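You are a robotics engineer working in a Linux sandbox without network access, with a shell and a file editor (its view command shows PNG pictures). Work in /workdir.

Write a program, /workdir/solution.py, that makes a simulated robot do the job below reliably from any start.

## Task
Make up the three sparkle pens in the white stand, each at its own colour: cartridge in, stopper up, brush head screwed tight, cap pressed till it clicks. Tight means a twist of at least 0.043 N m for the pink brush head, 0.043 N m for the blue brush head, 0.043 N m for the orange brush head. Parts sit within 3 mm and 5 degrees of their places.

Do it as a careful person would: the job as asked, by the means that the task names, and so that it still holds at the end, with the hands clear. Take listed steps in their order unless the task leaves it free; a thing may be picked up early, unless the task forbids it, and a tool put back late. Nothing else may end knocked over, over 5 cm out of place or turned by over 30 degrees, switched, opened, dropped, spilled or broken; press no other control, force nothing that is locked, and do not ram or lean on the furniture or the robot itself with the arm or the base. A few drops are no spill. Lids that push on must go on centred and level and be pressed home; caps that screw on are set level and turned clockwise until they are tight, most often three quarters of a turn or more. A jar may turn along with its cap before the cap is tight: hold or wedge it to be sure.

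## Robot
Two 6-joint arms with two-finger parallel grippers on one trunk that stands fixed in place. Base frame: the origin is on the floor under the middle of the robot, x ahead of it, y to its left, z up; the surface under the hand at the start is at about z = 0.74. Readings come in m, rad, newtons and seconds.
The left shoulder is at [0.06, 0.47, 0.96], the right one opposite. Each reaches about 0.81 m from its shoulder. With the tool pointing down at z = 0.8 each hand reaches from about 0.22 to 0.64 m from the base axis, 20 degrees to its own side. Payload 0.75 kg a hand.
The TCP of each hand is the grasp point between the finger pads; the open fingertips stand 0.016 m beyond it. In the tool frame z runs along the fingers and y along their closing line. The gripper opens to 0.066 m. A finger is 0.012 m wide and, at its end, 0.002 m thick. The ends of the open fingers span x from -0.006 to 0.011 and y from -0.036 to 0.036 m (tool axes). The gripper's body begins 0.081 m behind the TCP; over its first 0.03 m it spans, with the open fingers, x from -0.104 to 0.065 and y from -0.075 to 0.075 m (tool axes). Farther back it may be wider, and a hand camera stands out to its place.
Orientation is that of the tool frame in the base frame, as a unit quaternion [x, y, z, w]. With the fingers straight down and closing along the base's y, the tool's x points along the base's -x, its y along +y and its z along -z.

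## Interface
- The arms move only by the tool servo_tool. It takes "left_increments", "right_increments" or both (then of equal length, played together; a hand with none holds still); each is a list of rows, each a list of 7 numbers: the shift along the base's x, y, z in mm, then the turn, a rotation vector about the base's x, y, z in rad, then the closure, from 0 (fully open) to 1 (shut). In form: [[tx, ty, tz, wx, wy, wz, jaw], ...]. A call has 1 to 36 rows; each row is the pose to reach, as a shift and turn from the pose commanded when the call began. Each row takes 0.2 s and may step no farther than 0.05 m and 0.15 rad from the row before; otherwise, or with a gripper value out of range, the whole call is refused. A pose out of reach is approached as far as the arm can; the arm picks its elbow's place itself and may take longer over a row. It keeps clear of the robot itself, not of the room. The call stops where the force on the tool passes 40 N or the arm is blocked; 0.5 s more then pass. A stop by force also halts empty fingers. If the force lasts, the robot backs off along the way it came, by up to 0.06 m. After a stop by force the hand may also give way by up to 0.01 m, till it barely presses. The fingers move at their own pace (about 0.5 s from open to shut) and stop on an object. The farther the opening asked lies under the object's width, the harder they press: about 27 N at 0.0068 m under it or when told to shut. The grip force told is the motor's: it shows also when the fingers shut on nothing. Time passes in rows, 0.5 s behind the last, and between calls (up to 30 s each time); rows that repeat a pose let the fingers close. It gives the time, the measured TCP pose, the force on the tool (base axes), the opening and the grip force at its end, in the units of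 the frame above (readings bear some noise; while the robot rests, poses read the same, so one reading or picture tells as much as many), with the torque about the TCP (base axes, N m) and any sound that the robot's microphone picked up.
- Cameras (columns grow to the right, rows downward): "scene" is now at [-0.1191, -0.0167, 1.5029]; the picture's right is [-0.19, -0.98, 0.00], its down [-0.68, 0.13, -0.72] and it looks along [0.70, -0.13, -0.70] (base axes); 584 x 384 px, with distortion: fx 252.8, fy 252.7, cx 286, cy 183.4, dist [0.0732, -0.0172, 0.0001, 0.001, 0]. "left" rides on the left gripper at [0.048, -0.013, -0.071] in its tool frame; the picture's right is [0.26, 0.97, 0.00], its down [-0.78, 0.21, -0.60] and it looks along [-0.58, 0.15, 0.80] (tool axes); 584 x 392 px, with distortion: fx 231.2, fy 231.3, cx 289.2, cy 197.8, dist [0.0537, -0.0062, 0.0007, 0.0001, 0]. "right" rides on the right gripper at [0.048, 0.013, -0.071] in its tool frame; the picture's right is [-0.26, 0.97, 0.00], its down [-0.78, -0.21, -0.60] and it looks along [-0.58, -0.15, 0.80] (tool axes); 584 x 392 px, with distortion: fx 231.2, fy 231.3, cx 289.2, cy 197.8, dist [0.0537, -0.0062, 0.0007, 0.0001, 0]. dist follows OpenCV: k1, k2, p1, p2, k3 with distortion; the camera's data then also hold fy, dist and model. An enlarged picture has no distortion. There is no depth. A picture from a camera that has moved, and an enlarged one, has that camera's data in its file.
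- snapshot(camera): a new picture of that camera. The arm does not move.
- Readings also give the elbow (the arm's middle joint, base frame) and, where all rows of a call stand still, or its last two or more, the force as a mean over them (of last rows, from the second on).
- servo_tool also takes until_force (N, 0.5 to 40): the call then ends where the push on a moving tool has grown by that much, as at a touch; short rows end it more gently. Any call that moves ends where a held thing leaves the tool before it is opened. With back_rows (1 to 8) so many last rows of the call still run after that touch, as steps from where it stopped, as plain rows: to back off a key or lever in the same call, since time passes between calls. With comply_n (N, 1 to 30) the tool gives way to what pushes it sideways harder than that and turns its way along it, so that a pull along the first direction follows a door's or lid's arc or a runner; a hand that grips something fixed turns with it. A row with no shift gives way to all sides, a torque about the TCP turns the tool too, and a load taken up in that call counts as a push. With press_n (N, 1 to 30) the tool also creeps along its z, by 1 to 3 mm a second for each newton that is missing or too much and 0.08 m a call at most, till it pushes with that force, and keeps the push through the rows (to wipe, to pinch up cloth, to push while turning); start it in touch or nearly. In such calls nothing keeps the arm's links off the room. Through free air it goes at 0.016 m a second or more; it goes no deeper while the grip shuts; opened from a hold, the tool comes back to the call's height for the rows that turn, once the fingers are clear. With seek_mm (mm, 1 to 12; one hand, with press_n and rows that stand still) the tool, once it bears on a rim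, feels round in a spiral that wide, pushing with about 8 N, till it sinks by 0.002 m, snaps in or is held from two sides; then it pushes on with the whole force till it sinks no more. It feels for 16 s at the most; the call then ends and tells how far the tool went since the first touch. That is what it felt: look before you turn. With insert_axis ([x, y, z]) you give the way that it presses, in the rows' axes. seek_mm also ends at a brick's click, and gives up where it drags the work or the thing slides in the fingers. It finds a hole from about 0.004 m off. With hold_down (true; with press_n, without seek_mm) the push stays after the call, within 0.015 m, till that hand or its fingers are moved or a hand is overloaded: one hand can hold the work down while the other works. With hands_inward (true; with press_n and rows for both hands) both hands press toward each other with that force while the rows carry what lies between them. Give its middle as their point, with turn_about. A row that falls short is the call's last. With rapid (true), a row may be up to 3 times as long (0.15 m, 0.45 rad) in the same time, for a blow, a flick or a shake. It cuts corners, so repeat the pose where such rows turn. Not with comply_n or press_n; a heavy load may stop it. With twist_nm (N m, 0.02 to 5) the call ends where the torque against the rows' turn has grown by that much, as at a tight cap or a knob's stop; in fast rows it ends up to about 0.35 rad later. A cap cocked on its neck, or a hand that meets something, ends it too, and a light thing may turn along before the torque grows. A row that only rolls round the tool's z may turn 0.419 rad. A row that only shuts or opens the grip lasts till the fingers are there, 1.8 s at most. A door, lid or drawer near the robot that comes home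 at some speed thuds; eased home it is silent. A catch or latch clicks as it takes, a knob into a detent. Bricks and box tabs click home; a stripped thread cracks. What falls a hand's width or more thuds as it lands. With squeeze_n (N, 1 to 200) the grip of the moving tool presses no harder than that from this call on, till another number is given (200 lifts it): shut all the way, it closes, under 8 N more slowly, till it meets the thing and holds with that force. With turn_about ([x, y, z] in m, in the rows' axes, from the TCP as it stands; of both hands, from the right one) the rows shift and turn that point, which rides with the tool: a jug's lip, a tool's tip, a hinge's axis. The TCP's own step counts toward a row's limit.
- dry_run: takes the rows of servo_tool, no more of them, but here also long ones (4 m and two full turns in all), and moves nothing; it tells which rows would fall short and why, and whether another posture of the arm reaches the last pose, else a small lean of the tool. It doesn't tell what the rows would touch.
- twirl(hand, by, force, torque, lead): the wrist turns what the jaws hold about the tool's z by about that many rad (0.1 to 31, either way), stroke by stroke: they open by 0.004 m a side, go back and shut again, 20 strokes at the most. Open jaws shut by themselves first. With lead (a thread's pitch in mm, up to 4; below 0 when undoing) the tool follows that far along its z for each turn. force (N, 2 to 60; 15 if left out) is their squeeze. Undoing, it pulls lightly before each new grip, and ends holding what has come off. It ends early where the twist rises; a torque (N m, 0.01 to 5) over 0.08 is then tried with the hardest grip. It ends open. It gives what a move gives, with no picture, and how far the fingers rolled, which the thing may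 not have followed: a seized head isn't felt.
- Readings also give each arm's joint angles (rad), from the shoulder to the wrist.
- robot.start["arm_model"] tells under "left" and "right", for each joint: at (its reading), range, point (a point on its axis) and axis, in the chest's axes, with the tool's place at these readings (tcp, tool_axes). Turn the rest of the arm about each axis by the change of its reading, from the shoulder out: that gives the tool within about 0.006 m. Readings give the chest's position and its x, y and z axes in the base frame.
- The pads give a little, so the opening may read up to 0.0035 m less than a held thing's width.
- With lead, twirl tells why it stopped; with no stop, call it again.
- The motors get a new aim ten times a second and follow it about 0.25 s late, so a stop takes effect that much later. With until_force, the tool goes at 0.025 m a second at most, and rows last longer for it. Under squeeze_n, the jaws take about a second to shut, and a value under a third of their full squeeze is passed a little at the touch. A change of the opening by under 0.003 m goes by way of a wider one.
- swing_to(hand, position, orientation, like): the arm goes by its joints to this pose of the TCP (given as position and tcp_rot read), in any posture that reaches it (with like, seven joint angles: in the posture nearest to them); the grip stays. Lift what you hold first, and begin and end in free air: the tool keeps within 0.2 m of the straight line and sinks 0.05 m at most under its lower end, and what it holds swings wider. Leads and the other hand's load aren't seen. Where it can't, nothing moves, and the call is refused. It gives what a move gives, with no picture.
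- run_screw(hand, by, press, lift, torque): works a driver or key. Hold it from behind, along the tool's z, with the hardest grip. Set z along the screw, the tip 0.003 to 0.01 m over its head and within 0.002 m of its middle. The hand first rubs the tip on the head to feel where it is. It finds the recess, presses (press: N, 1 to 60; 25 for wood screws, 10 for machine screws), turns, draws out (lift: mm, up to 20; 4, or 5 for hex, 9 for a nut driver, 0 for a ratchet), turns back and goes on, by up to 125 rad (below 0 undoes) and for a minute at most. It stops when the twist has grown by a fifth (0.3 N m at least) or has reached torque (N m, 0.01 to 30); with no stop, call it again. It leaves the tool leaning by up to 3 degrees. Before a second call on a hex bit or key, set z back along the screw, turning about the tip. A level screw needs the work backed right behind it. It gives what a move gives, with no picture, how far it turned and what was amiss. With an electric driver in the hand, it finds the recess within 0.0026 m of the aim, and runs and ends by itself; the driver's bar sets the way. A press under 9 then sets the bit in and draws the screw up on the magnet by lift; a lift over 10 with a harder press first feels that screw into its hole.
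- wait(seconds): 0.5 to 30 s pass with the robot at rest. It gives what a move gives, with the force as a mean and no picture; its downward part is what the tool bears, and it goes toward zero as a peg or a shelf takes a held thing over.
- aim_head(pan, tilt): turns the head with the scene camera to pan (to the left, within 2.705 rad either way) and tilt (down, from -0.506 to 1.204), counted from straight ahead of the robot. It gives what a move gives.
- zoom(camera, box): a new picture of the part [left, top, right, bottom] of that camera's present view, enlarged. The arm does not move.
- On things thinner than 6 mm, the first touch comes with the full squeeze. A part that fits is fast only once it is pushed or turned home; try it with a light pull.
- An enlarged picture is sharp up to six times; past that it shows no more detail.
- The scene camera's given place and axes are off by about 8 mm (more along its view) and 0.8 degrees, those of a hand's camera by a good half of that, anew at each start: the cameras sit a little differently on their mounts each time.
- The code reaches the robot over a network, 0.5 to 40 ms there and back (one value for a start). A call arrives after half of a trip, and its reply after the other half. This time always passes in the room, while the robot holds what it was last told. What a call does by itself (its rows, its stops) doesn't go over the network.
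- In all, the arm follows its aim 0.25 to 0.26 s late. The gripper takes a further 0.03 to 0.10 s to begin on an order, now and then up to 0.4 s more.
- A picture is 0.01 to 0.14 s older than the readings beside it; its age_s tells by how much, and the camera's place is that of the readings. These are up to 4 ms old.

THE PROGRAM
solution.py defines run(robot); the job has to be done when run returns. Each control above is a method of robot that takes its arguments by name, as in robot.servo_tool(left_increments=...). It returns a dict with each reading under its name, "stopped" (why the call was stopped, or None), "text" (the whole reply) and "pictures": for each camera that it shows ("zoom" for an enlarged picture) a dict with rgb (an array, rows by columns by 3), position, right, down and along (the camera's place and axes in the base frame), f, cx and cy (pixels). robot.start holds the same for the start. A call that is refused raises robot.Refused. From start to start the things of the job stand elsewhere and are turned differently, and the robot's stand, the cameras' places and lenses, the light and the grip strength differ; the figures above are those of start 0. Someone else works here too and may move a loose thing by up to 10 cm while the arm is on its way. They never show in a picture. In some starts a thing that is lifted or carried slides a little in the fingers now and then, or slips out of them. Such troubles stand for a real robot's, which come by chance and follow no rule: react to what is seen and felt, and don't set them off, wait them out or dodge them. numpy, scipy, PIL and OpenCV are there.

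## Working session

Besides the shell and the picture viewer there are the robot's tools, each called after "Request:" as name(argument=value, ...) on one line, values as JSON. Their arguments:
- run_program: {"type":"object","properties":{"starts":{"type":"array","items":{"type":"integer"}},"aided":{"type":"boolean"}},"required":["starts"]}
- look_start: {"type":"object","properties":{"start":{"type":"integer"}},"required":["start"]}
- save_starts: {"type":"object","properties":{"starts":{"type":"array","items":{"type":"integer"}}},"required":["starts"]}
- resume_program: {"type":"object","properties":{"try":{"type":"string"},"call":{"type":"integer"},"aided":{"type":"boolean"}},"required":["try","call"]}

Start 0 reads:
clock: 0.0
left_position: [0.3168, 0.1583, 1.0747]
left_tcp_rot: [0.001, 1.0, 0.008, -0.006]
left_force: [-0.8, -1.1, -0.6]
left_torque: [0.0, 0.0, -0.02]
left_grip_width: 0.066
left_finger_force: 0.1
left_joint angles: [0.881, 0.169, 0.0, 1.306, 0.0, 1.686, 0.878]
left_elbow: [0.1284, 0.3823, 1.2477]
right_position: [0.339, -0.0961, 0.9687]
right_tcp_rot: [-0.003, 1.0, -0.009, -0.007]
right_force: [0.6, 0.3, 0.4]
right_torque: [-0.03, -0.03, 0.01]
right_grip_width: 0.0661
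right_finger_force: 0.1
right_joint angles: [0.93, 0.41, 0.0, 1.306, 0.002, 1.45, 0.923]
right_elbow: [0.1628, -0.3288, 1.2124]
chest position: [-0.0, 0.0, 0.96]
chest axes: [[1.0, 0.0, 0.0], [0.0, 1.0, 0.0], [0.0, 0.0, 1.0]]
head pan, tilt: [-0.188, 0.77]
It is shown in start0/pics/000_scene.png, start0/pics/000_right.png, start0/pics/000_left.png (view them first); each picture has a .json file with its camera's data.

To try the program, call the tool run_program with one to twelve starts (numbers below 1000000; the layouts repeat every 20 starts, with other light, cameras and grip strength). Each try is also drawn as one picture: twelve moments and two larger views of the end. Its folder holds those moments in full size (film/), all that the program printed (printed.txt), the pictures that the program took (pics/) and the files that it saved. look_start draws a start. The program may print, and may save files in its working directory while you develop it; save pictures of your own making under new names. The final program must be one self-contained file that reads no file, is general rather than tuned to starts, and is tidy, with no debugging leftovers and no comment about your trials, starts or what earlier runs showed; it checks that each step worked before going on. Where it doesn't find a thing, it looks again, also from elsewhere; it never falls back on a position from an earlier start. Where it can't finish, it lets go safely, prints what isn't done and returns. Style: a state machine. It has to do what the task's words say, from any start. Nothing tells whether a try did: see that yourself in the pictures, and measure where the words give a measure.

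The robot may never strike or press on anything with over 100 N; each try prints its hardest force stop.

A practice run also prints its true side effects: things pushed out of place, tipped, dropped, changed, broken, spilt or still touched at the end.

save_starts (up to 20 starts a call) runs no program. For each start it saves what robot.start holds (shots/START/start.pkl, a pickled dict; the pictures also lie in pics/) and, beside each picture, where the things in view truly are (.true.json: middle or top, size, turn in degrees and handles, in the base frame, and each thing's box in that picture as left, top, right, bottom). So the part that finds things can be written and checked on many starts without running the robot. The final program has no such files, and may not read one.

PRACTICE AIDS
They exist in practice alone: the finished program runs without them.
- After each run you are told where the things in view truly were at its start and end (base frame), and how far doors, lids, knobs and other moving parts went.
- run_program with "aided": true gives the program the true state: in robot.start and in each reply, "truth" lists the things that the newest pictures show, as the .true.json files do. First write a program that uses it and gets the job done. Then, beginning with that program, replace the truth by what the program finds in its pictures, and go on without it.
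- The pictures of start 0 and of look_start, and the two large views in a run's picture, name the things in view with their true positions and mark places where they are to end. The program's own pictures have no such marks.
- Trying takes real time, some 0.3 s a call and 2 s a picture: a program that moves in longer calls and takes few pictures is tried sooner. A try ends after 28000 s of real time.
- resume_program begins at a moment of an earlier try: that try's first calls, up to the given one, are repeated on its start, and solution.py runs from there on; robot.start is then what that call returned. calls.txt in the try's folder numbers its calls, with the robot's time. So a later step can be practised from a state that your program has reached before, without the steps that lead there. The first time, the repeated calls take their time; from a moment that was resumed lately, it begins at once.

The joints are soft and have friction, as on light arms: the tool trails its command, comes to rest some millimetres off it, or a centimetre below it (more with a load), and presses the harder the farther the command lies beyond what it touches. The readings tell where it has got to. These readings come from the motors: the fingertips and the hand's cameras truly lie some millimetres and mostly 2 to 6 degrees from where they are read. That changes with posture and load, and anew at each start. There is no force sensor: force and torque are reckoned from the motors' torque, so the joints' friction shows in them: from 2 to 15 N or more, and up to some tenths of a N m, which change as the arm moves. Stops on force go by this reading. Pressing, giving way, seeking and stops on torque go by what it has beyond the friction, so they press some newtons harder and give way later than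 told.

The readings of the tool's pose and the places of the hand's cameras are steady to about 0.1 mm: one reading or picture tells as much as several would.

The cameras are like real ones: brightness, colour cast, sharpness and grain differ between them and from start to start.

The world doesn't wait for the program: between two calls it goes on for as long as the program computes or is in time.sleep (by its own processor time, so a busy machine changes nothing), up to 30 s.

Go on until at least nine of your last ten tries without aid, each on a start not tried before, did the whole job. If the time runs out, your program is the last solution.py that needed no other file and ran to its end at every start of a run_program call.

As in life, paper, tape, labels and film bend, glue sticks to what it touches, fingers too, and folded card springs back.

```bash
cd /workdir; ls -laR . | head -50; cat start0/pics/*.json; nproc; free -g; python3 -c "import cv2, scipy, numpy; print(cv2.__version__, scipy.__version__, numpy.__version__)"
```

```text
.:
total 16
drwxr-xr-x  4 agent agent 4096 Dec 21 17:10 .
drwxr-xr-x 22 root  root  4096 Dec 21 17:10 ..
drwxr-xr-x  2 agent agent 4096 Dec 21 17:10 pics
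drwxr-xr-x  3 agent agent 4096 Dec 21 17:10 start0

./pics:
total 8
drwxr-xr-x 2 agent agent 4096 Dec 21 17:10 .
drwxr-xr-x 4 agent agent 4096 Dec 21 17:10 ..

./start0:
total 12
drwxr-xr-x 3 agent agent 4096 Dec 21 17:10 .
drwxr-xr-x 4 agent agent 4096 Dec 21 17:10 ..
drwxr-xr-x 2 agent agent 4096 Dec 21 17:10 pics

./start0/pics:
total 892
drwxr-xr-x 2 agent agent   4096 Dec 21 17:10 .
drwxr-xr-x 3 agent agent   4096 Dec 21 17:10 ..
-rw-r--r-- 1 agent agent    274 Jan  1  1970 000_left.json
-rw-r--r-- 1 agent agent 315733 Jan  1  1970 000_left.png
-rw-r--r-- 1 agent agent    278 Jan  1  1970 000_right.json
-rw-r--r-- 1 agent agent 281370 Jan  1  1970 000_right.png
-rw-r--r-- 1 agent agent    275 Jan  1  1970 000_scene.json
-rw-r--r-- 1 agent agent 288592 Jan  1  1970 000_scene.png
{"position": [0.2688, 0.1436, 1.1447], "right": [-0.254, 0.967, 0.0181], "down": [0.7831, 0.1947, 0.5907], "along": [0.5677, 0.1641, -0.8068], "f": 231.2, "cx": 289.2, "cy": 197.8, "fy": 231.3, "dist": [0.0537, -0.0062, 0.0007, 0.0001, 0], "model": "radial", "age_s": 0.031}{"position": [0.2918, -0.0817, 1.0391], "right": [0.2511, 0.9677, -0.0208], "down": [0.7849, -0.191, 0.5894], "along": [0.5664, -0.1643, -0.8076], "f": 231.2, "cx": 289.2, "cy": 197.8, "fy": 231.3, "dist": [0.0537, -0.0062, 0.0007, 0.0001, 0], "model": "radial", "age_s": 0.027}{"position": [-0.1191, -0.0167, 1.5029], "right": [-0.1867, -0.9824, 0.0], "down": [-0.6843, 0.13, -0.7175], "along": [0.7049, -0.134, -0.6965], "f": 252.8, "cx": 286.0, "cy": 183.4, "fy": 252.7, "dist": [0.0732, -0.0172, 0.0001, 0.001, 0], "model": "radial", "age_s": 0.027}2
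               total        used        free      shared  buff/cache   available
Mem:               3           0           3           0           0           3
Swap:              0           0           0
4.12.0 1.16.1 2.3.5
```

View /workdir/start0/pics/000_scene.png

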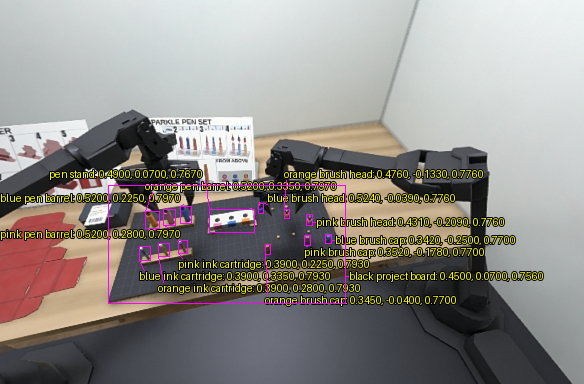

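View /workdir/start0/pics/000_right.png

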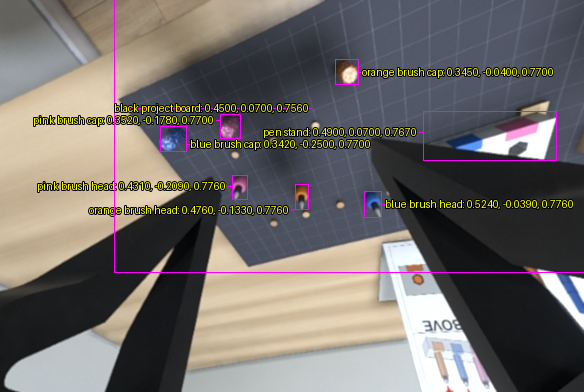

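View /workdir/start0/pics/000_left.png

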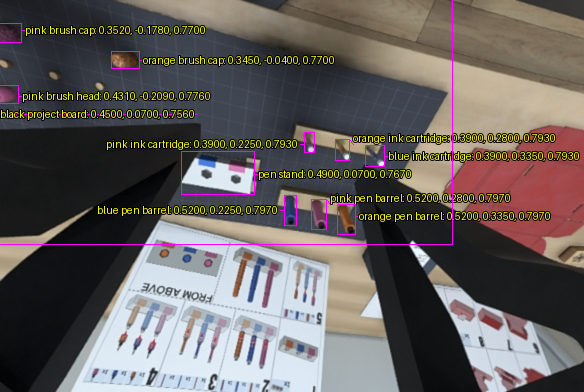

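Request:
save_starts(starts=[0,1,2,3,4,5,6,7,8,9,10,11,12,13,14,15,16,17,18,19])

```text
shots/0: start.pkl, pics/000_scene.true.json, pics/000_right.true.json, pics/000_left.true.json
shots/1: start.pkl, pics/000_scene.true.json, pics/000_right.true.json, pics/000_left.true.json
shots/2: start.pkl, pics/000_scene.true.json, pics/000_right.true.json, pics/000_left.true.json
shots/3: start.pkl, pics/000_scene.true.json, pics/000_right.true.json, pics/000_left.true.json
shots/4: start.pkl, pics/000_scene.true.json, pics/000_right.true.json, pics/000_left.true.json
shots/5: start.pkl, pics/000_scene.true.json, pics/000_right.true.json, pics/000_left.true.json
shots/6: start.pkl, pics/000_scene.true.json, pics/000_right.true.json, pics/000_left.true.json
shots/7: start.pkl, pics/000_scene.true.json, pics/000_right.true.json, pics/000_left.true.json
shots/8: start.pkl, pics/000_scene.true.json, pics/000_right.true.json, pics/000_left.true.json
shots/9: start.pkl, pics/000_scene.true.json, pics/000_right.true.json, pics/000_left.true.json
shots/10: start.pkl, pics/000_scene.true.json, pics/000_right.true.json, pics/000_left.true.json
shots/11: start.pkl, pics/000_scene.true.json, pics/000_right.true.json, pics/000_left.true.json
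shots/12: start.pkl, pics/000_scene.true.json, pics/000_right.true.json, pics/000_left.true.json
shots/13: start.pkl, pics/000_scene.true.json, pics/000_right.true.json, pics/000_left.true.json
shots/14: start.pkl, pics/000_scene.true.json, pics/000_right.true.json, pics/000_left.true.json
shots/15: start.pkl, pics/000_scene.true.json, pics/000_right.true.json, pics/000_left.true.json
shots/16: start.pkl, pics/000_scene.true.json, pics/000_right.true.json, pics/000_left.true.json
shots/17: start.pkl, pics/000_scene.true.json, pics/000_right.true.json, pics/000_left.true.json
shots/18: start.pkl, pics/000_scene.true.json, pics/000_right.true.json, pics/000_left.true.json
shots/19: start.pkl, pics/000_scene.true.json, pics/000_right.true.json, pics/000_left.true.json
```

Request:
look_start(start=1)

```text
clock: 0.0
left_position: [0.3576, 0.217, 1.0675]
left_tcp_rot: [0.002, 1.0, 0.007, -0.008]
left_force: [0.8, -0.8, -0.3]
left_torque: [-0.01, 0.02, -0.06]
left_grip_width: 0.0659
left_finger_force: 0.1
left_joint angles: [0.705, 0.122, 0.0, 1.393, 0.0, 1.649, 0.7]
left_elbow: [0.1355, 0.4092, 1.2533]
right_position: [0.3452, -0.0659, 0.9884]
right_tcp_rot: [-0.004, 1.0, -0.01, -0.007]
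right_force: [0.2, -0.3, -0.6]
right_torque: [0.02, 0.03, 0.02]
right_grip_width: 0.0658
right_finger_force: 0.0
right_joint angles: [0.956, 0.517, 0.0, 1.066, 0.0, 1.585, 0.948]
right_elbow: [0.1725, -0.307, 1.1915]
chest position: [0.0, 0.0, 0.96]
chest axes: [[1.0, 0.0, 0.0], [0.0, 1.0, 0.0], [0.0, 0.0, 1.0]]
head pan, tilt: [0.157, 1.016]
pictures: runs/002_start1/pics/000_scene.png, runs/002_start1/pics/000_right.png, runs/002_start1/pics/000_left.png
```

```bash
cd /workdir; ls shots/0 shots/0/pics; cat shots/0/pics/000_scene.true.json; echo; python3 -c "
import pickle
d=pickle.load(open('shots/0/start.pkl','rb'))
for k,v in d.items():
    if k=='pictures':
        for c,p in v.items(): print(c,{a:(b.shape if hasattr(b,'shape') and a=='rgb' else b) for a,b in p.items()})
    else: print(k,repr(v))
"
```

```text
shots/0:
pics
start.pkl

shots/0/pics:
000_left.json
000_left.png
000_left.true.json
000_right.json
000_right.png
000_right.true.json
000_scene.json
000_scene.png
000_scene.true.json
{"time_s": 0.0, "things": [{"name": "pink pen barrel", "centre": [0.52, 0.28, 0.797], "size": [0.017, 0.02, 0.09], "yaw": -90.0, "tilt": 0, "foot_top_z": [0.752, 0.842], "box": [163, 209, 175, 225]}, {"name": "pink ink cartridge", "centre": [0.39, 0.225, 0.793], "size": [0.008, 0.008, 0.082], "yaw": -90.0, "tilt": 0, "foot_top_z": [0.752, 0.834], "box": [178, 240, 187, 253]}, {"name": "blue pen barrel", "centre": [0.52, 0.225, 0.797], "size": [0.017, 0.02, 0.09], "yaw": -76.0, "tilt": 0, "foot_top_z": [0.752, 0.842], "box": [180, 206, 191, 223]}, {"name": "blue ink cartridge", "centre": [0.39, 0.335, 0.793], "size": [0.008, 0.008, 0.082], "yaw": -90.0, "tilt": 0, "foot_top_z": [0.752, 0.834], "box": [139, 246, 150, 260]}, {"name": "orange pen barrel", "centre": [0.52, 0.335, 0.797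], "size": [0.017, 0.02, 0.09], "yaw": -110.0, "tilt": 0, "foot_top_z": [0.752, 0.842], "box": [145, 211, 159, 228]}, {"name": "orange ink cartridge", "centre": [0.39, 0.28, 0.793], "size": [0.008, 0.008, 0.082], "yaw": -90.0, "tilt": 0, "foot_top_z": [0.752, 0.834], "box": [158, 243, 169, 256]}, {"name": "pink brush head", "centre": [0.431, -0.209, 0.776], "size": [0.018, 0.018, 0.048], "yaw": -116.0, "tilt": 0, "foot_top_z": [0.752, 0.8], "box": [306, 214, 312, 225]}, {"name": "pink brush cap", "centre": [0.352, -0.178, 0.77], "size": [0.017, 0.017, 0.036], "yaw": -11.0, "tilt": 0, "foot_top_z": [0.752, 0.788], "box": [304, 235, 310, 245]}, {"name": "blue brush head", "centre": [0.524, -0.039, 0.776], "size": [0.018, 0.018, 0.048], "yaw": 66.0, "tilt": 0, "foot_top_z": [0.752, 0.8], "box": [258, 203, 263, 213]}, {"name": "blue brush cap", "centre": [0.342, -0.25, 0.77], "size": [0.017, 0.017, 0.036], "yaw": -121.0, "tilt": 0, "foot_top_z": [0.752, 0.788], "box": [325, 234, 331, 243]}, {"name": "orange brush head", "centre": [0.476, -0.133, 0.776], "size": [0.018, 0.018, 0.048], "yaw": 12.0, "tilt": 0, "foot_top_z": [0.752, 0.8], "box": [284, 209, 289, 218]}, {"name": "orange brush cap", "centre": [0.345, -0.04, 0.77], "size": [0.017, 0.017, 0.036], "yaw": 142.0, "tilt": 0, "foot_top_z": [0.752, 0.788], "box": [265, 244, 270, 254]}, {"name": "pen stand", "centre": [0.49, 0.07, 0.767], "size": [0.156, 0.052, 0.03], "yaw": -90.0, "tilt": 0, "foot_top_z": [0.752, 0.782], "box": [209, 209, 254, 232]}, {"name": "black project board", "centre": [0.45, 0.07, 0.756], "size": [0.72, 0.33, 0.032], "yaw": -90.0, "tilt": 0, "foot_top_z": [0.74, 0.772], "box": [108, 185, 345, 303]}]}
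stopped None
text 'clock: 0.0\nleft_position: [0.3168, 0.1583, 1.0747]\nleft_tcp_rot: [0.001, 1.0, 0.008, -0.006]\nleft_force: [-0.8, -1.1, -0.6]\nleft_torque: [0.0, 0.0, -0.02]\nleft_grip_width: 0.066\nleft_finger_force: 0.1\nleft_joint angles: [0.881, 0.169, 0.0, 1.306, 0.0, 1.686, 0.878]\nleft_elbow: [0.1284, 0.3823, 1.2477]\nright_position: [0.339, -0.0961, 0.9687]\nright_tcp_rot: [-0.003, 1.0, -0.009, -0.007]\nright_force: [0.6, 0.3, 0.4]\nright_torque: [-0.03, -0.03, 0.01]\nright_grip_width: 0.0661\nright_finger_force: 0.1\nright_joint angles: [0.93, 0.41, 0.0, 1.306, 0.002, 1.45, 0.923]\nright_elbow: [0.1628, -0.3288, 1.2124]\nchest position: [-0.0, 0.0, 0.96]\nchest axes: [[1.0, 0.0, 0.0], [0.0, 1.0, 0.0], [0.0, 0.0, 1.0]]\nhead pan, tilt: [-0.188, 0.77]'
clock 0.0
left_position [0.3168, 0.1583, 1.0747]
left_tcp_rot [0.001, 1.0, 0.008, -0.006]
left_force [-0.8, -1.1, -0.6]
left_torque [0.0, 0.0, -0.02]
left_grip_width 0.066
left_finger_force 0.1
left_joint angles [0.881, 0.169, 0.0, 1.306, 0.0, 1.686, 0.878]
left_elbow [0.1284, 0.3823, 1.2477]
right_position [0.339, -0.0961, 0.9687]
right_tcp_rot [-0.003, 1.0, -0.009, -0.007]
right_force [0.6, 0.3, 0.4]
right_torque [-0.03, -0.03, 0.01]
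right_grip_width 0.0661
right_finger_force 0.1
right_joint angles [0.93, 0.41, 0.0, 1.306, 0.002, 1.45, 0.923]
right_elbow [0.1628, -0.3288, 1.2124]
chest position [-0.0, 0.0, 0.96]
chest axes [[1.0, 0.0, 0.0], [0.0, 1.0, 0.0], [0.0, 0.0, 1.0]]
head pan, tilt [-0.188, 0.77]
scene {'position': array([-0.1191, -0.0167,  1.5029]), 'right': array([-0.1867, -0.9824,  0.    ]), 'down': array([-0.6843,  0.13  , -0.7175]), 'along': array([ 0.7049, -0.134 , -0.6965]), 'f': 252.8, 'cx': 286.0, 'cy': 183.4, 'fy': 252.7, 'dist': array([ 0.0732, -0.0172,  0.0001,  0.001 ,  0.    ]), 'model': 'radial', 'age_s': 0.027, 'rgb': (384, 584, 3)}
right {'position': array([ 0.2918, -0.0817,  1.0391]), 'right': array([ 0.2511,  0.9677, -0.0208]), 'down': array([ 0.7849, -0.191 ,  0.5894]), 'along': array([ 0.5664, -0.1643, -0.8076]), 'f': 231.2, 'cx': 289.2, 'cy': 197.8, 'fy': 231.3, 'dist': array([ 0.0537, -0.0062,  0.0007,  0.0001,  0.    ]), 'model': 'radial', 'age_s': 0.027, 'rgb': (392, 584, 3)}
left {'position': array([0.2688, 0.1436, 1.1447]), 'right': array([-0.254 ,  0.967 ,  0.0181]), 'down': array([0.7831, 0.1947, 0.5907]), 'along': array([ 0.5677,  0.1641, -0.8068]), 'f': 231.2, 'cx': 289.2, 'cy': 197.8, 'fy': 231.3, 'dist': array([ 0.0537, -0.0062,  0.0007,  0.0001,  0.    ]), 'model': 'radial', 'age_s': 0.031, 'rgb': (392, 584, 3)}
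arm_model {'left': {'at': [0.88157, 0.16912, 0.0, 1.3062, 0.00052, 1.68651, 0.87877], 'range': [[-3.05433, 3.05433], [-1.81514, 1.22173], [0.0, 0.0], [0.03491, 3.10669], [-3.05433, 3.05433], [-1.8326, 2.19911], [-3.05433, 3.05433]], 'point': [[0.06, 0.47, -0.0481], [0.06, 0.47, 0.0], [0.06, 0.47, 0.0], [0.1294, 0.3857, 0.2857], [0.256, 0.2321, 0.3048], [0.3193, 0.1553, 0.3143], [0.3179, 0.1569, 0.2096]], 'axis': [[0.0, 0.0, -1.0], [0.7718, 0.6359, 0.0], [0.0, 0.0, 0.0], [0.7718, 0.6359, 0.0], [-0.633, 0.7683, -0.0954], [0.7718, 0.6359, -0.0005], [0.0132, -0.0152, 0.9998]], 'slides': [False, False, False, False, False, False, False], 'tcp': [0.3168, 0.1583, 0.1146], 'tool_axes': [[-0.9999, 0.0021, 0.0124], [0.0023, 0.9999, 0.0152], [-0.0124, 0.0152, -0.9998]]}, 'right': {'at': [0.92974, 0.4098, 0.0, 1.30481, 0.00122, 1.45054, 0.92415], 'range': [[-3.05433, 3.05433], [-1.81514, 1.22173], [0.0, 0.0], [0.03491, 3.10669], [-3.05433, 3.05433], [-1.8326, 2.19911], [-3.05433, 3.05433]], 'point': [[0.06, -0.47, -0.048], [0.06, -0.47, 0.0], [0.06, -0.47, 0.0], [0.1642, -0.3304, 0.2514], [0.2826, -0.1718, 0.2227], [0.3417, -0.0925, 0.2084], [0.3402, -0.0944, 0.1037]], 'axis': [[0.0, 0.0, 1.0], [-0.8014, 0.5981, 0.0], [0.0, 0.0, 0.0], [-0.8014, 0.5981, 0.0], [0.5919, 0.7931, -0.1434], [-0.8013, 0.5982, 0.0012], [-0.0151, -0.0182, -0.9997]], 'slides': [False, False, False, False, False, False, False], 'tcp': [0.3388, -0.0961, 0.0087], 'tool_axes': [[-0.9999, -0.0045, 0.0143], [-0.0047, 0.9998, -0.0181], [-0.0143, -0.0182, -0.9997]]}}
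```

View /workdir/runs/002_start1/pics/000_scene.png

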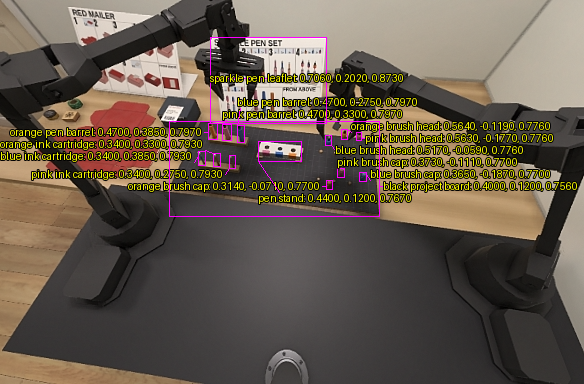

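```bash
cd /workdir; cat > tab.py <<'E'
import json,glob,pickle
for s in range(20):
    T={}
    for f in glob.glob(f'shots/{s}/pics/*.true.json'):
        for t in json.load(open(f))['things']: T[t['name']]=t
    d=pickle.load(open(f'shots/{s}/start.pkl','rb'))
    print('---',s,d['left_position'],d['right_position'],d['head pan, tilt'],d['pictures']['scene']['position'],d['pictures']['scene']['f'],d['pictures']['left']['f'],d['pictures']['scene']['rgb'].shape,d['pictures']['left']['rgb'].shape, d['chest position'])
    for n in sorted(T,key=lambda n:n.split()[::-1]):
        t=T[n]; print('   ',n,t['centre'],t['size'],t['yaw'],t['tilt'])
E
python3 tab.py
```

```text
--- 0 [0.3168, 0.1583, 1.0747] [0.339, -0.0961, 0.9687] [-0.188, 0.77] [-0.1191 -0.0167  1.5029] 252.8 231.2 (384, 584, 3) (392, 584, 3) [-0.0, 0.0, 0.96]
    blue pen barrel [0.52, 0.225, 0.797] [0.017, 0.02, 0.09] -76.0 0
    orange pen barrel [0.52, 0.335, 0.797] [0.017, 0.02, 0.09] -110.0 0
    pink pen barrel [0.52, 0.28, 0.797] [0.017, 0.02, 0.09] -90.0 0
    black project board [0.45, 0.07, 0.756] [0.72, 0.33, 0.032] -90.0 0
    blue brush cap [0.342, -0.25, 0.77] [0.017, 0.017, 0.036] -121.0 0
    orange brush cap [0.345, -0.04, 0.77] [0.017, 0.017, 0.036] 142.0 0
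    pink brush cap [0.352, -0.178, 0.77] [0.017, 0.017, 0.036] -11.0 0
    blue ink cartridge [0.39, 0.335, 0.793] [0.008, 0.008, 0.082] -90.0 0
    orange ink cartridge [0.39, 0.28, 0.793] [0.008, 0.008, 0.082] -90.0 0
    pink ink cartridge [0.39, 0.225, 0.793] [0.008, 0.008, 0.082] -90.0 0
    blue brush head [0.524, -0.039, 0.776] [0.018, 0.018, 0.048] 66.0 0
    orange brush head [0.476, -0.133, 0.776] [0.018, 0.018, 0.048] 12.0 0
    pink brush head [0.431, -0.209, 0.776] [0.018, 0.018, 0.048] -116.0 0
    pen stand [0.49, 0.07, 0.767] [0.156, 0.052, 0.03] -90.0 0
--- 1 [0.3576, 0.217, 1.0675] [0.3452, -0.0659, 0.9884] [0.157, 1.016] [-0.1337  0.0116  1.4827] 240.4 231.2 (384, 584, 3) (392, 584, 3) [0.0, 0.0, 0.96]
    blue pen barrel [0.47, 0.275, 0.797] [0.017, 0.02, 0.09] -76.0 0
    orange pen barrel [0.47, 0.385, 0.797] [0.017, 0.02, 0.09] -110.0 0
    pink pen barrel [0.47, 0.33, 0.797] [0.017, 0.02, 0.09] -90.0 0
    black project board [0.4, 0.12, 0.756] [0.72, 0.33, 0.032] -90.0 0
    blue brush cap [0.365, -0.187, 0.77] [0.017, 0.017, 0.036] -94.0 0
    orange brush cap [0.314, -0.071, 0.77] [0.017, 0.017, 0.036] -104.0 0
    pink brush cap [0.373, -0.111, 0.77] [0.017, 0.017, 0.036] -152.0 0
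    blue ink cartridge [0.34, 0.385, 0.793] [0.008, 0.008, 0.082] -90.0 0
    orange ink cartridge [0.34, 0.33, 0.793] [0.008, 0.008, 0.082] -90.0 0
    pink ink cartridge [0.34, 0.275, 0.793] [0.008, 0.008, 0.082] -90.0 0
    blue brush head [0.517, -0.059, 0.776] [0.018, 0.018, 0.048] -88.0 0
    orange brush head [0.564, -0.119, 0.776] [0.018, 0.018, 0.048] -32.0 0
    pink brush head [0.563, -0.177, 0.776] [0.018, 0.018, 0.048] -168.0 0
    sparkle pen leaflet [0.706, 0.202, 0.873] [0.42, 0.193, 0.265] -82.0 0
    pen stand [0.44, 0.12, 0.767] [0.156, 0.052, 0.03] -90.0 0
--- 2 [0.3185, 0.1552, 1.0339] [0.2595, -0.1278, 1.081] [-0.096, 1.093] [-0.1388 -0.0065  1.4774] 227.2 231.2 (384, 584, 3) (392, 584, 3) [0.0001, -0.0001, 0.9601]
    blue pen barrel [0.52, 0.175, 0.797] [0.017, 0.02, 0.09] -76.0 0
    orange pen barrel [0.52, 0.285, 0.797] [0.017, 0.02, 0.09] -110.0 0
    pink pen barrel [0.52, 0.23, 0.797] [0.017, 0.02, 0.09] -90.0 0
    black project board [0.45, 0.02, 0.756] [0.72, 0.33, 0.032] -90.0 0
    blue brush cap [0.382, -0.336, 0.77] [0.017, 0.017, 0.036] -38.0 0
    orange brush cap [0.438, -0.138, 0.77] [0.017, 0.017, 0.036] -19.0 0
    pink brush cap [0.293, -0.209, 0.77] [0.017, 0.017, 0.036] 95.0 0
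    blue ink cartridge [0.39, 0.285, 0.793] [0.008, 0.008, 0.082] -90.0 0
    orange ink cartridge [0.39, 0.23, 0.793] [0.008, 0.008, 0.082] -90.0 0
    pink ink cartridge [0.39, 0.175, 0.793] [0.008, 0.008, 0.082] -90.0 0
    blue brush head [0.52, -0.135, 0.776] [0.018, 0.018, 0.048] -90.0 0
    orange brush head [0.529, -0.172, 0.776] [0.018, 0.018, 0.048] -13.0 0
    pink brush head [0.49, -0.23, 0.776] [0.018, 0.018, 0.048] -117.0 0
    pen stand [0.49, 0.02, 0.767] [0.156, 0.052, 0.03] -90.0 0
--- 3 [0.2799, 0.0758, 1.0538] [0.3861, -0.2323, 1.0107] [-0.117, 1.021] [-0.1337 -0.0086  1.4824] 246.5 231.2 (384, 584, 3) (392, 584, 3) [-0.0002, 0.0, 0.9601]
    blue pen barrel [0.52, 0.125, 0.797] [0.017, 0.02, 0.09] -76.0 0
    orange pen barrel [0.52, 0.235, 0.797] [0.017, 0.02, 0.09] -110.0 0
    pink pen barrel [0.52, 0.18, 0.797] [0.017, 0.02, 0.09] -90.0 0
    black project board [0.45, -0.03, 0.756] [0.72, 0.33, 0.032] -90.0 0
    blue brush cap [0.364, -0.343, 0.77] [0.017, 0.017, 0.036] -8.0 0
    orange brush cap [0.419, -0.132, 0.77] [0.017, 0.017, 0.036] -26.0 0
    pink brush cap [0.427, -0.18, 0.77] [0.017, 0.017, 0.036] 36.0 0
    blue ink cartridge [0.39, 0.235, 0.793] [0.008, 0.008, 0.082] -90.0 0
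    orange ink cartridge [0.39, 0.18, 0.793] [0.008, 0.008, 0.082] -90.0 0
    pink ink cartridge [0.39, 0.125, 0.793] [0.008, 0.008, 0.082] -90.0 0
    blue brush head [0.497, -0.152, 0.776] [0.018, 0.018, 0.048] -73.0 0
    orange brush head [0.57, -0.261, 0.776] [0.018, 0.018, 0.048] -5.0 0
    pink brush head [0.459, -0.365, 0.776] [0.018, 0.018, 0.048] -60.0 0
    pen stand [0.49, -0.03, 0.767] [0.156, 0.052, 0.03] -90.0 0
--- 4 [0.3437, 0.0799, 0.969] [0.3806, -0.2696, 1.001] [-0.312, 0.939] [-0.1313 -0.0245  1.4887] 298.4 231.2 (384, 584, 3) (392, 584, 3) [-0.0001, 0.0001, 0.9601]
    blue pen barrel [0.52, 0.075, 0.797] [0.017, 0.02, 0.09] -76.0 0
    orange pen barrel [0.52, 0.185, 0.797] [0.017, 0.02, 0.09] -110.0 0
    pink pen barrel [0.52, 0.13, 0.797] [0.017, 0.02, 0.09] -90.0 0
    black project board [0.45, -0.08, 0.756] [0.72, 0.33, 0.032] -90.0 0
    blue brush cap [0.44, -0.355, 0.77] [0.017, 0.017, 0.036] 104.0 0
    orange brush cap [0.402, -0.209, 0.77] [0.017, 0.017, 0.036] 152.0 0
    pink brush cap [0.43, -0.255, 0.77] [0.017, 0.017, 0.036] 110.0 0
    blue ink cartridge [0.39, 0.185, 0.793] [0.008, 0.008, 0.082] -90.0 0
    orange ink cartridge [0.39, 0.13, 0.793] [0.008, 0.008, 0.082] -90.0 0
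    pink ink cartridge [0.39, 0.075, 0.793] [0.008, 0.008, 0.082] -90.0 0
    blue brush head [0.546, -0.169, 0.776] [0.018, 0.018, 0.048] 111.0 0
    orange brush head [0.556, -0.328, 0.776] [0.018, 0.018, 0.048] -72.0 0
    pink brush head [0.545, -0.374, 0.776] [0.018, 0.018, 0.048] 127.0 0
    address label [0.576, 0.36, 0.815] [0.06, 0.085, 0.0] -90.0 0
    pen stand [0.49, -0.08, 0.767] [0.156, 0.052, 0.03] -90.0 0Traceback (most recent call last):
  File "/workdir/tab.py", line 9, in <module>
    t=T[n]; print('   ',n,t['centre'],t['size'],t['yaw'],t['tilt'])
                                      ~^^^^^^^^
KeyError: 'size'
```

```bash
cd /workdir; cat > tab.py <<'E'
import json,glob,pickle
for s in range(4,20):
    T={}
    for f in glob.glob(f'shots/{s}/pics/*.true.json'):
        for t in json.load(open(f))['things']: T[t['name']]=t
    d=pickle.load(open(f'shots/{s}/start.pkl','rb'))
    print('---',s,d['left_position'],d['right_position'],d['head pan, tilt'],d['pictures']['scene']['f'],d['pictures']['left']['f'])
    for k in ['barrel','cartridge','head','cap','stand','board']:
        print('   ',k,[(n.split()[0],T[n]['centre'][:2])+((T[n]['yaw'],) if k in('barrel','stand','board') else ()) for n in sorted(T) if n.endswith(k)])
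    print('    other',[(n,T[n].get('centre')) for n in T if n.split()[-1] not in ['barrel','cartridge','head','cap','stand','board']])
E
python3 tab.py
```

```text
--- 4 [0.3437, 0.0799, 0.969] [0.3806, -0.2696, 1.001] [-0.312, 0.939] 298.4 231.2
    barrel [('blue', [0.52, 0.075], -76.0), ('orange', [0.52, 0.185], -110.0), ('pink', [0.52, 0.13], -90.0)]
    cartridge [('blue', [0.39, 0.185]), ('orange', [0.39, 0.13]), ('pink', [0.39, 0.075])]
    head [('blue', [0.546, -0.169]), ('orange', [0.556, -0.328]), ('pink', [0.545, -0.374])]
    cap [('blue', [0.44, -0.355]), ('orange', [0.402, -0.209]), ('pink', [0.43, -0.255])]
    stand [('pen', [0.49, -0.08], -90.0)]
    board [('black', [0.45, -0.08], -90.0)]
    other [('address label', [0.576, 0.36, 0.815]), ('red mailer right inner wall', [0.41, 0.422, 0.741])]
--- 5 [0.3513, 0.0303, 0.9684] [0.3255, -0.2628, 1.0922] [-0.044, 1.021] 237.0 231.2
    barrel [('blue', [0.42, 0.075], -76.0), ('orange', [0.42, 0.185], -110.0), ('pink', [0.42, 0.13], -90.0)]
    cartridge [('blue', [0.29, 0.185]), ('orange', [0.29, 0.13]), ('pink', [0.29, 0.075])]
    head [('blue', [0.331, -0.275]), ('orange', [0.377, -0.317]), ('pink', [0.477, -0.355])]
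    cap [('blue', [0.277, -0.383]), ('orange', [0.315, -0.17]), ('pink', [0.27, -0.291])]
    stand [('pen', [0.39, -0.08], -90.0)]
    board [('black', [0.35, -0.08], -90.0)]
    other [('sparkle pen leaflet', [0.683, -0.001, 0.873]), ('address label', [0.476, 0.36, 0.815])]
--- 6 [0.3525, 0.2255, 1.0207] [0.3411, -0.0881, 1.0362] [-0.276, 0.855] 218.5 231.2
    barrel [('blue', [0.47, 0.225], -76.0), ('orange', [0.47, 0.335], -110.0), ('pink', [0.47, 0.28], -90.0)]
    cartridge [('blue', [0.34, 0.335]), ('orange', [0.34, 0.28]), ('pink', [0.34, 0.225])]
    head [('blue', [0.431, -0.098]), ('orange', [0.55, -0.159]), ('pink', [0.512, -0.261])]
    cap [('blue', [0.351, -0.317]), ('orange', [0.331, -0.118]), ('pink', [0.388, -0.158])]
    stand [('pen', [0.44, 0.07], -90.0)]
    board [('black', [0.4, 0.07], -90.0)]
    other [('address label', [0.526, 0.51, 0.815]), ('label feeder', [0.566, 0.51, 0.777])]
--- 7 [0.3393, 0.099, 1.0201] [0.3133, -0.1645, 1.0602] [0.042, 0.988] 256.3 231.2
    barrel [('blue', [0.47, 0.125], -76.0), ('orange', [0.47, 0.235], -110.0), ('pink', [0.47, 0.18], -90.0)]
    cartridge [('blue', [0.34, 0.235]), ('orange', [0.34, 0.18]), ('pink', [0.34, 0.125])]
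    head [('blue', [0.458, -0.194]), ('orange', [0.468, -0.274]), ('pink', [0.47, -0.366])]
    cap [('blue', [0.398, -0.341]), ('orange', [0.416, -0.171]), ('pink', [0.418, -0.225])]
    stand [('pen', [0.44, -0.03], -90.0)]
    board [('black', [0.4, -0.03], -90.0)]
    other [('sparkle pen leaflet', [0.704, 0.057, 0.873]), ('address label', [0.526, 0.41, 0.815])]
--- 8 [0.3847, 0.1621, 0.9696] [0.3721, -0.1888, 1.0242] [-0.115, 0.932] 281.8 231.2
    barrel [('blue', [0.42, 0.175], -76.0), ('orange', [0.42, 0.285], -110.0), ('pink', [0.42, 0.23], -90.0)]
    cartridge [('blue', [0.29, 0.285]), ('orange', [0.29, 0.23]), ('pink', [0.29, 0.175])]
    head [('blue', [0.475, -0.123]), ('orange', [0.369, -0.215]), ('pink', [0.487, -0.309])]
    cap [('blue', [0.331, -0.288]), ('orange', [0.336, -0.079]), ('pink', [0.277, -0.187])]
    stand [('pen', [0.39, 0.02], -90.0)]
    board [('black', [0.35, 0.02], -90.0)]
    other [('address label', [0.475, 0.46, 0.815]), ('sparkle pen leaflet', [0.67, 0.02, 0.873])]
--- 9 [0.3294, 0.7112, 0.996] [0.2697, -0.1059, 1.077] [-0.211, 1.025] 278.2 231.2
    barrel [('blue', [0.57, 0.175], -76.0), ('orange', [0.57, 0.285], -110.0), ('pink', [0.57, 0.23], -90.0)]
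    cartridge [('blue', [0.44, 0.285]), ('orange', [0.44, 0.23]), ('pink', [0.44, 0.175])]
    head [('blue', [0.481, -0.168]), ('orange', [0.592, -0.21]), ('pink', [0.506, -0.301])]
    cap [('blue', [0.377, -0.279]), ('orange', [0.383, -0.109]), ('pink', [0.44, -0.19])]
    stand []
    board []
    other [('red mailer front wall', [0.374, 0.71, 0.741]), ('red mailer left front ear', [0.375, 0.825, 0.741]), ('red mailer right front ear', [0.375, 0.595, 0.741]), ('red mailer', [0.46, 0.71, 0.741])]
--- 10 [0.2806, 0.0737, 1.0592] [0.3474, -0.2316, 1.0269] [0.176, 1.028] 252.3 231.2
    barrel [('blue', [0.57, 0.125], -76.0), ('orange', [0.57, 0.235], -110.0), ('pink', [0.57, 0.18], -90.0)]
    cartridge [('blue', [0.44, 0.235]), ('orange', [0.44, 0.18]), ('pink', [0.44, 0.125])]
    head [('blue', [0.625, -0.19]), ('orange', [0.542, -0.247]), ('pink', [0.497, -0.331])]
    cap [('blue', [0.471, -0.384]), ('orange', [0.387, -0.199]), ('pink', [0.37, -0.244])]
    stand [('pen', [0.54, -0.03], -90.0)]
    board [('black', [0.5, -0.03], -90.0)]
    other []
--- 11 [0.4119, 0.2884, 1.0199] [0.3442, -0.0697, 0.9687] [-0.01, 0.904] 305.0 231.2
    barrel [('blue', [0.52, 0.225], -76.0), ('orange', [0.52, 0.335], -110.0), ('pink', [0.52, 0.28], -90.0)]
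    cartridge [('blue', [0.39, 0.335]), ('orange', [0.39, 0.28]), ('pink', [0.39, 0.225])]
    head [('blue', [0.551, 0.03]), ('orange', [0.558, -0.126]), ('pink', [0.472, -0.168])]
    cap [('blue', [0.391, -0.163]), ('orange', [0.42, 0.027]), ('pink', [0.34, -0.117])]
    stand [('pen', [0.49, 0.07], -90.0)]
    board [('black', [0.45, 0.07], -90.0)]
    other [('address label', [0.576, 0.51, 0.815]), ('label feeder', [0.616, 0.51, 0.777])]
--- 12 [0.3411, 0.0915, 0.9694] [0.3023, -0.1845, 1.093] [0.016, 0.723] 301.9 231.2
    barrel [('blue', [0.52, 0.075], -76.0), ('orange', [0.52, 0.185], -110.0), ('pink', [0.52, 0.13], -90.0)]
    cartridge [('blue', [0.39, 0.185]), ('orange', [0.39, 0.13]), ('pink', [0.39, 0.075])]
    head [('blue', [0.437, -0.234]), ('orange', [0.562, -0.278]), ('pink', [0.544, -0.323])]
    cap [('blue', [0.336, -0.372]), ('orange', [0.381, -0.188]), ('pink', [0.39, -0.29])]
    stand [('pen', [0.49, -0.08], -90.0)]
    board [('black', [0.45, -0.08], -90.0)]
    other [('address label', [0.576, 0.36, 0.815]), ('red mailer right inner wall', [0.41, 0.422, 0.741])]
--- 13 [0.3486, 0.2321, 1.0739] [0.3473, -0.0568, 1.0185] [0.332, 0.88] 221.0 231.2
    barrel [('blue', [0.47, 0.225], -76.0), ('orange', [0.47, 0.335], -110.0), ('pink', [0.47, 0.28], -90.0)]
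    cartridge [('blue', [0.34, 0.335]), ('orange', [0.34, 0.28]), ('pink', [0.34, 0.225])]
    head [('blue', [0.39, -0.071]), ('orange', [0.445, -0.123]), ('pink', [0.54, -0.185])]
    cap [('blue', [0.291, -0.191]), ('orange', [0.372, -0.027]), ('pink', [0.317, -0.118])]
    stand [('pen', [0.44, 0.07], -90.0)]
    board [('black', [0.4, 0.07], -90.0)]
    other [('address label', [0.525, 0.51, 0.815]), ('sparkle pen leaflet', [0.707, 0.067, 0.873])]
--- 14 [0.413, 0.2743, 1.041] [0.3375, -0.1019, 1.0089] [-0.148, 1.075] 280.1 231.2
    barrel [('blue', [0.52, 0.225], -76.0), ('orange', [0.52, 0.335], -110.0), ('pink', [0.52, 0.28], -90.0)]
    cartridge [('blue', [0.39, 0.335]), ('orange', [0.39, 0.28]), ('pink', [0.39, 0.225])]
    head [('blue', [0.406, -0.102]), ('orange', [0.436, -0.161]), ('pink', [0.432, -0.252])]
    cap [('blue', [0.319, -0.198]), ('orange', [0.346, -0.099]), ('pink', [0.306, -0.139])]
    stand [('pen', [0.49, 0.07], -90.0)]
    board [('black', [0.45, 0.07], -90.0)]
    other [('address label', [0.575, 0.51, 0.815]), ('label feeder', [0.616, 0.51, 0.777])]
--- 15 [0.2884, 0.0064, 1.0517] [0.3572, -0.3564, 1.0296] [-0.241, 0.988] 260.4 231.2
    barrel [('blue', [0.42, 0.075], -76.0), ('orange', [0.42, 0.185], -110.0), ('pink', [0.42, 0.13], -90.0)]
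    cartridge [('blue', [0.29, 0.185]), ('orange', [0.29, 0.13]), ('pink', [0.29, 0.075])]
    head [('blue', [0.475, -0.256]), ('orange', [0.462, -0.334]), ('pink', [0.441, -0.478])]
    cap [('blue', [0.291, -0.383]), ('orange', [0.322, -0.19]), ('pink', [0.324, -0.311])]
    stand [('pen', [0.39, -0.08], -90.0)]
    board [('black', [0.35, -0.08], -90.0)]
    other [('sparkle pen leaflet', [0.663, -0.049, 0.873])]
--- 16 [0.2695, 0.107, 1.0729] [0.3875, -0.2657, 1.0307] [0.117, 0.932] 307.5 231.2
    barrel [('blue', [0.47, 0.125], -76.0), ('orange', [0.47, 0.235], -110.0), ('pink', [0.47, 0.18], -90.0)]
    cartridge [('blue', [0.34, 0.235]), ('orange', [0.34, 0.18]), ('pink', [0.34, 0.125])]
    head [('blue', [0.438, -0.194]), ('orange', [0.517, -0.246]), ('pink', [0.524, -0.301])]
    cap [('blue', [0.284, -0.281]), ('orange', [0.302, -0.135]), ('pink', [0.396, -0.243])]
    stand [('pen', [0.44, -0.03], -90.0)]
    board [('black', [0.4, -0.03], -90.0)]
    other [('sparkle pen leaflet', [0.706, -0.11, 0.873])]
--- 17 [0.3272, 0.1333, 0.9927] [0.3169, -0.1563, 1.0292] [-0.049, 0.764] 229.7 231.2
    barrel [('blue', [0.47, 0.175], -76.0), ('orange', [0.47, 0.285], -110.0), ('pink', [0.47, 0.23], -90.0)]
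    cartridge [('blue', [0.34, 0.285]), ('orange', [0.34, 0.23]), ('pink', [0.34, 0.175])]
    head [('blue', [0.485, -0.109]), ('orange', [0.507, -0.159]), ('pink', [0.412, -0.286])]
    cap [('blue', [0.363, -0.233]), ('orange', [0.304, -0.067]), ('pink', [0.285, -0.134])]
    stand [('pen', [0.44, 0.02], -90.0)]
    board [('black', [0.4, 0.02], -90.0)]
    other [('address label', [0.526, 0.46, 0.815])]
--- 18 [0.3034, 0.1836, 1.0745] [0.3276, -0.1314, 1.0472] [0.361, 0.731] 218.3 231.2
    barrel [('blue', [0.47, 0.175], -76.0), ('orange', [0.47, 0.285], -110.0), ('pink', [0.47, 0.23], -90.0)]
    cartridge [('blue', [0.34, 0.285]), ('orange', [0.34, 0.23]), ('pink', [0.34, 0.175])]
    head [('blue', [0.455, -0.088]), ('orange', [0.596, -0.158]), ('pink', [0.518, -0.229])]
    cap [('blue', [0.42, -0.207]), ('orange', [0.37, -0.13]), ('pink', [0.414, -0.17])]
    stand [('pen', [0.44, 0.02], -90.0)]
    board [('black', [0.4, 0.02], -90.0)]
    other [('address label', [0.526, 0.46, 0.815])]
--- 19 [0.3936, 0.2237, 0.9986] [0.3344, -0.1114, 1.0153] [-0.096, 0.864] 272.8 231.2
    barrel [('blue', [0.47, 0.225], -76.0), ('orange', [0.47, 0.335], -110.0), ('pink', [0.47, 0.28], -90.0)]
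    cartridge [('blue', [0.34, 0.335]), ('orange', [0.34, 0.28]), ('pink', [0.34, 0.225])]
    head [('blue', [0.399, -0.069]), ('orange', [0.475, -0.101]), ('pink', [0.381, -0.213])]
    cap [('blue', [0.289, -0.162]), ('orange', [0.355, 0.024]), ('pink', [0.275, -0.087])]
    stand [('pen', [0.44, 0.07], -90.0)]
    board [('black', [0.4, 0.07], -90.0)]
    other [('address label', [0.525, 0.51, 0.815]), ('sparkle pen leaflet', [0.731, 0.125, 0.873])]
```

```bash
cd /workdir; cat > solution.py <<'E'
import numpy as np, pickle
from PIL import Image
def run(robot):
    r=robot.start
    print(r.keys())
    def mv(l,rr,n=8):
        L=[[l[0]*k/n,l[1]*k/n,l[2]*k/n,0,0,0,0] for k in range(1,n+1)]
        R=[[rr[0]*k/n,rr[1]*k/n,rr[2]*k/n,0,0,0,0] for k in range(1,n+1)]
        return robot.servo_tool(left_increments=L,right_increments=R)
    r=mv([0,330,0],[0,-300,60],10)
    print(r['text']); print(r.keys(), r['pictures'].keys())
    r=robot.aim_head(pan=0.1,tilt=0.8); print(r['text'], r['pictures'].keys())
    r=robot.snapshot(camera='scene'); print(r['text'])
    p=r['pictures']['scene']
    def proj(X):
        d=np.array(X)-p['position']; z=d@p['along']
        return p['cx']+p['f']*(d@p['right'])/z, p['cy']+p['f']*(d@p['down'])/z
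    for X,w in [([0.70,0.19,0.88],130),([0.70,0.19,0.92],70),([0.70,0.19,0.80],70),([0.49,0.07,0.77],70),([0.455,0.28,0.79],80),([0.43,-0.14,0.77],110),([0.45,0.07,0.75],240)]:
        u,v=proj(X); h=w*384/584
        r=robot.zoom(camera='scene',box=[int(u-w/2),int(v-h/2),int(u+w/2),int(v+h/2)])
        print(r['text']); print({k:(v.shape if k=='rgb' else v) for k,v in r['pictures']['zoom'].items()})
E
```

```text
(no output)
```

Request:
run_program(starts=[0], aided=true)

```text
start 0: the program ran to its end; ended at 4 s after 10 calls; force stops 0; side effects: none; picture: runs/003_start0/film.png
truly, at the start (base frame, m): pink pen barrel middle [0.52, 0.28, 0.797], turned -90.0 degrees; pink ink cartridge middle [0.39, 0.225, 0.793], turned -90.0 degrees; blue pen barrel middle [0.52, 0.225, 0.797], turned -76.0 degrees; blue ink cartridge middle [0.39, 0.335, 0.793], turned -90.0 degrees; orange pen barrel middle [0.52, 0.335, 0.797], turned -110.0 degrees; orange ink cartridge middle [0.39, 0.28, 0.793], turned -90.0 degrees; pink brush head middle [0.431, -0.209, 0.776], turned -116.0 degrees; pink brush cap middle [0.352, -0.178, 0.77], turned -11.0 degrees; blue brush head middle [0.524, -0.039, 0.776], turned 66.0 degrees; blue brush cap middle [0.342, -0.25, 0.77], turned -121.0 degrees; orange brush head middle [0.476, -0.133, 0.776], turned 12.0 degrees; orange brush cap middle [0.345, -0.04, 0.77], turned 142.0 degrees; pen stand middle [0.49, 0.07, 0.767], turned -90.0 degrees; black project board middle [0.45, 0.07, 0.756], turned -90.0 degrees
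truly, at the end (base frame, m): pink pen barrel middle [0.52, 0.28, 0.797], turned -90.0 degrees; pink ink cartridge middle [0.39, 0.225, 0.793], turned -90.0 degrees; blue pen barrel middle [0.52, 0.225, 0.797], turned -76.0 degrees; blue ink cartridge middle [0.39, 0.335, 0.793], turned -90.0 degrees; orange pen barrel middle [0.52, 0.335, 0.797], turned -110.0 degrees; orange ink cartridge middle [0.39, 0.28, 0.793], turned -90.0 degrees; pink brush head middle [0.431, -0.209, 0.776], turned -116.0 degrees; pink brush cap middle [0.352, -0.178, 0.77], turned -11.0 degrees; blue brush head middle [0.524, -0.039, 0.776], turned 66.0 degrees; blue brush cap middle [0.342, -0.25, 0.77], turned -121.0 degrees; orange brush head middle [0.476, -0.133, 0.776], turned 12.0 degrees; orange brush cap middle [0.345, -0.04, 0.77], turned 142.0 degrees; red mailer right inner wall middle [0.41, 0.572, 0.741], turned to 0.0 degrees (shut 90.0, open 0.0); red mailer right wall top middle [0.41, 0.604, 0.741], turned to 0.0 degrees (shut 90.0, open 0.0); address label middle [0.576, 0.51, 0.815], turned -90.0 degrees; red mailer right front ear middle [0.325, 0.645, 0.741], turned to -0.0 degrees (shut 90.0, open 0.0)
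truly, parts that move: red mailer right inner wall turns from 90 (shut) to 0 (open) degrees: 0 at the start, 0 to 0 on the way, 0 at the end; red mailer right wall top turns from 90 (shut) to 0 (open) degrees: 0 at the start, 0 to 0 on the way, 0 at the end; red mailer right front ear turns from 90 (shut) to 0 (open) degrees: -0 at the start, -0 to -0 on the way, -0 at the end
right_force: [4.7, 2.0, 1.4]
right_torque: [0.01, -0.04, -0.04]
right_grip_width: 0.0661
right_finger_force: 0.1
right_joint angles: [0.267, -0.215, 0.0, 1.894, 0.0, 1.48, 0.26]
right_elbow: [0.0527, -0.4705, 1.265]
chest position: [-0.0, 0.0, 0.96]
chest axes: [[1.0, 0.0, 0.0], [0.0, 1.0, 0.0], [0.0, 0.0, 1.0]]
head pan, tilt: [0.098, 0.799] dict_keys([])
taken
4.52 times; it has an f, cx and cy of its own
{'position': array([-0.1195,  0.0086,  1.5004]), 'right': array([ 0.0979, -0.9952,  0.    ]), 'down': array([-0.713 , -0.0701, -0.6976]), 'along': array([ 0.6943,  0.0683, -0.7165]), 'f': 1142.6, 'cx': 403.4, 'cy': 375.8, 'age_s': 0.036, 'rgb': (385, 584, 3)}
8.37 times; it has an f, cx and cy of its own
{'position': array([-0.1195,  0.0086,  1.5004]), 'right': array([ 0.0979, -0.9952,  0.    ]), 'down': array([-0.713 , -0.0702, -0.6976]), 'along': array([ 0.6943,  0.0683, -0.7165]), 'f': 2115.2, 'cx': 508.5, 'cy': 603.6, 'age_s': 0.043, 'rgb': (385, 584, 3)}
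8.36 times; it has an f, cx and cy of its own
{'position': array([-0.1195,  0.0086,  1.5004]), 'right': array([ 0.0979, -0.9952,  0.    ]), 'down': array([-0.713 , -0.0702, -0.6976]), 'along': array([ 0.6942,  0.0683, -0.7165]), 'f': 2112.7, 'cx': 491.6, 'cy': 404.0, 'age_s': 0.027, 'rgb': (385, 584, 3)}
8.36 times; it has an f, cx and cy of its own
{'position': array([-0.1195,  0.0086,  1.5004]), 'right': array([ 0.0979, -0.9952,  0.    ]), 'down': array([-0.713 , -0.0702, -0.6976]), 'along': array([ 0.6942,  0.0683, -0.7165]), 'f': 2112.7, 'cx': 300.4, 'cy': 37.1, 'age_s': 0.034, 'rgb': (385, 584, 3)}
7.39 times; it has an f, cx and cy of its own
{'position': array([-0.1195,  0.0086,  1.5004]), 'right': array([ 0.0979, -0.9952,  0.    ]), 'down': array([-0.713 , -0.0702, -0.6976]), 'along': array([ 0.6942,  0.0683, -0.7165]), 'f': 1867.5, 'cx': 724.2, 'cy': 63.0, 'age_s': 0.04, 'rgb': (385, 584, 3)}
5.37 times; it has an f, cx and cy of its own
{'position': array([-0.1195,  0.0086,  1.5004]), 'right': array([ 0.0979, -0.9952,  0.    ]), 'down': array([-0.713 , -0.0702, -0.6976]), 'along': array([ 0.6942,  0.0683, -0.7165]), 'f': 1358.3, 'cx': -4.6, 'cy': 2.1, 'age_s': 0.024, 'rgb': (385, 584, 3)}
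2.47 times; it has an f, cx and cy of its own
{'position': array([-0.1195,  0.0086,  1.5004]), 'right': array([ 0.098 , -0.9952,  0.    ]), 'down': array([-0.713 , -0.0702, -0.6976]), 'along': array([ 0.6942,  0.0683, -0.7165]), 'f': 624.8, 'cx': 297.0, 'cy': 119.5, 'age_s': 0.031, 'rgb': (385, 584, 3)}
```

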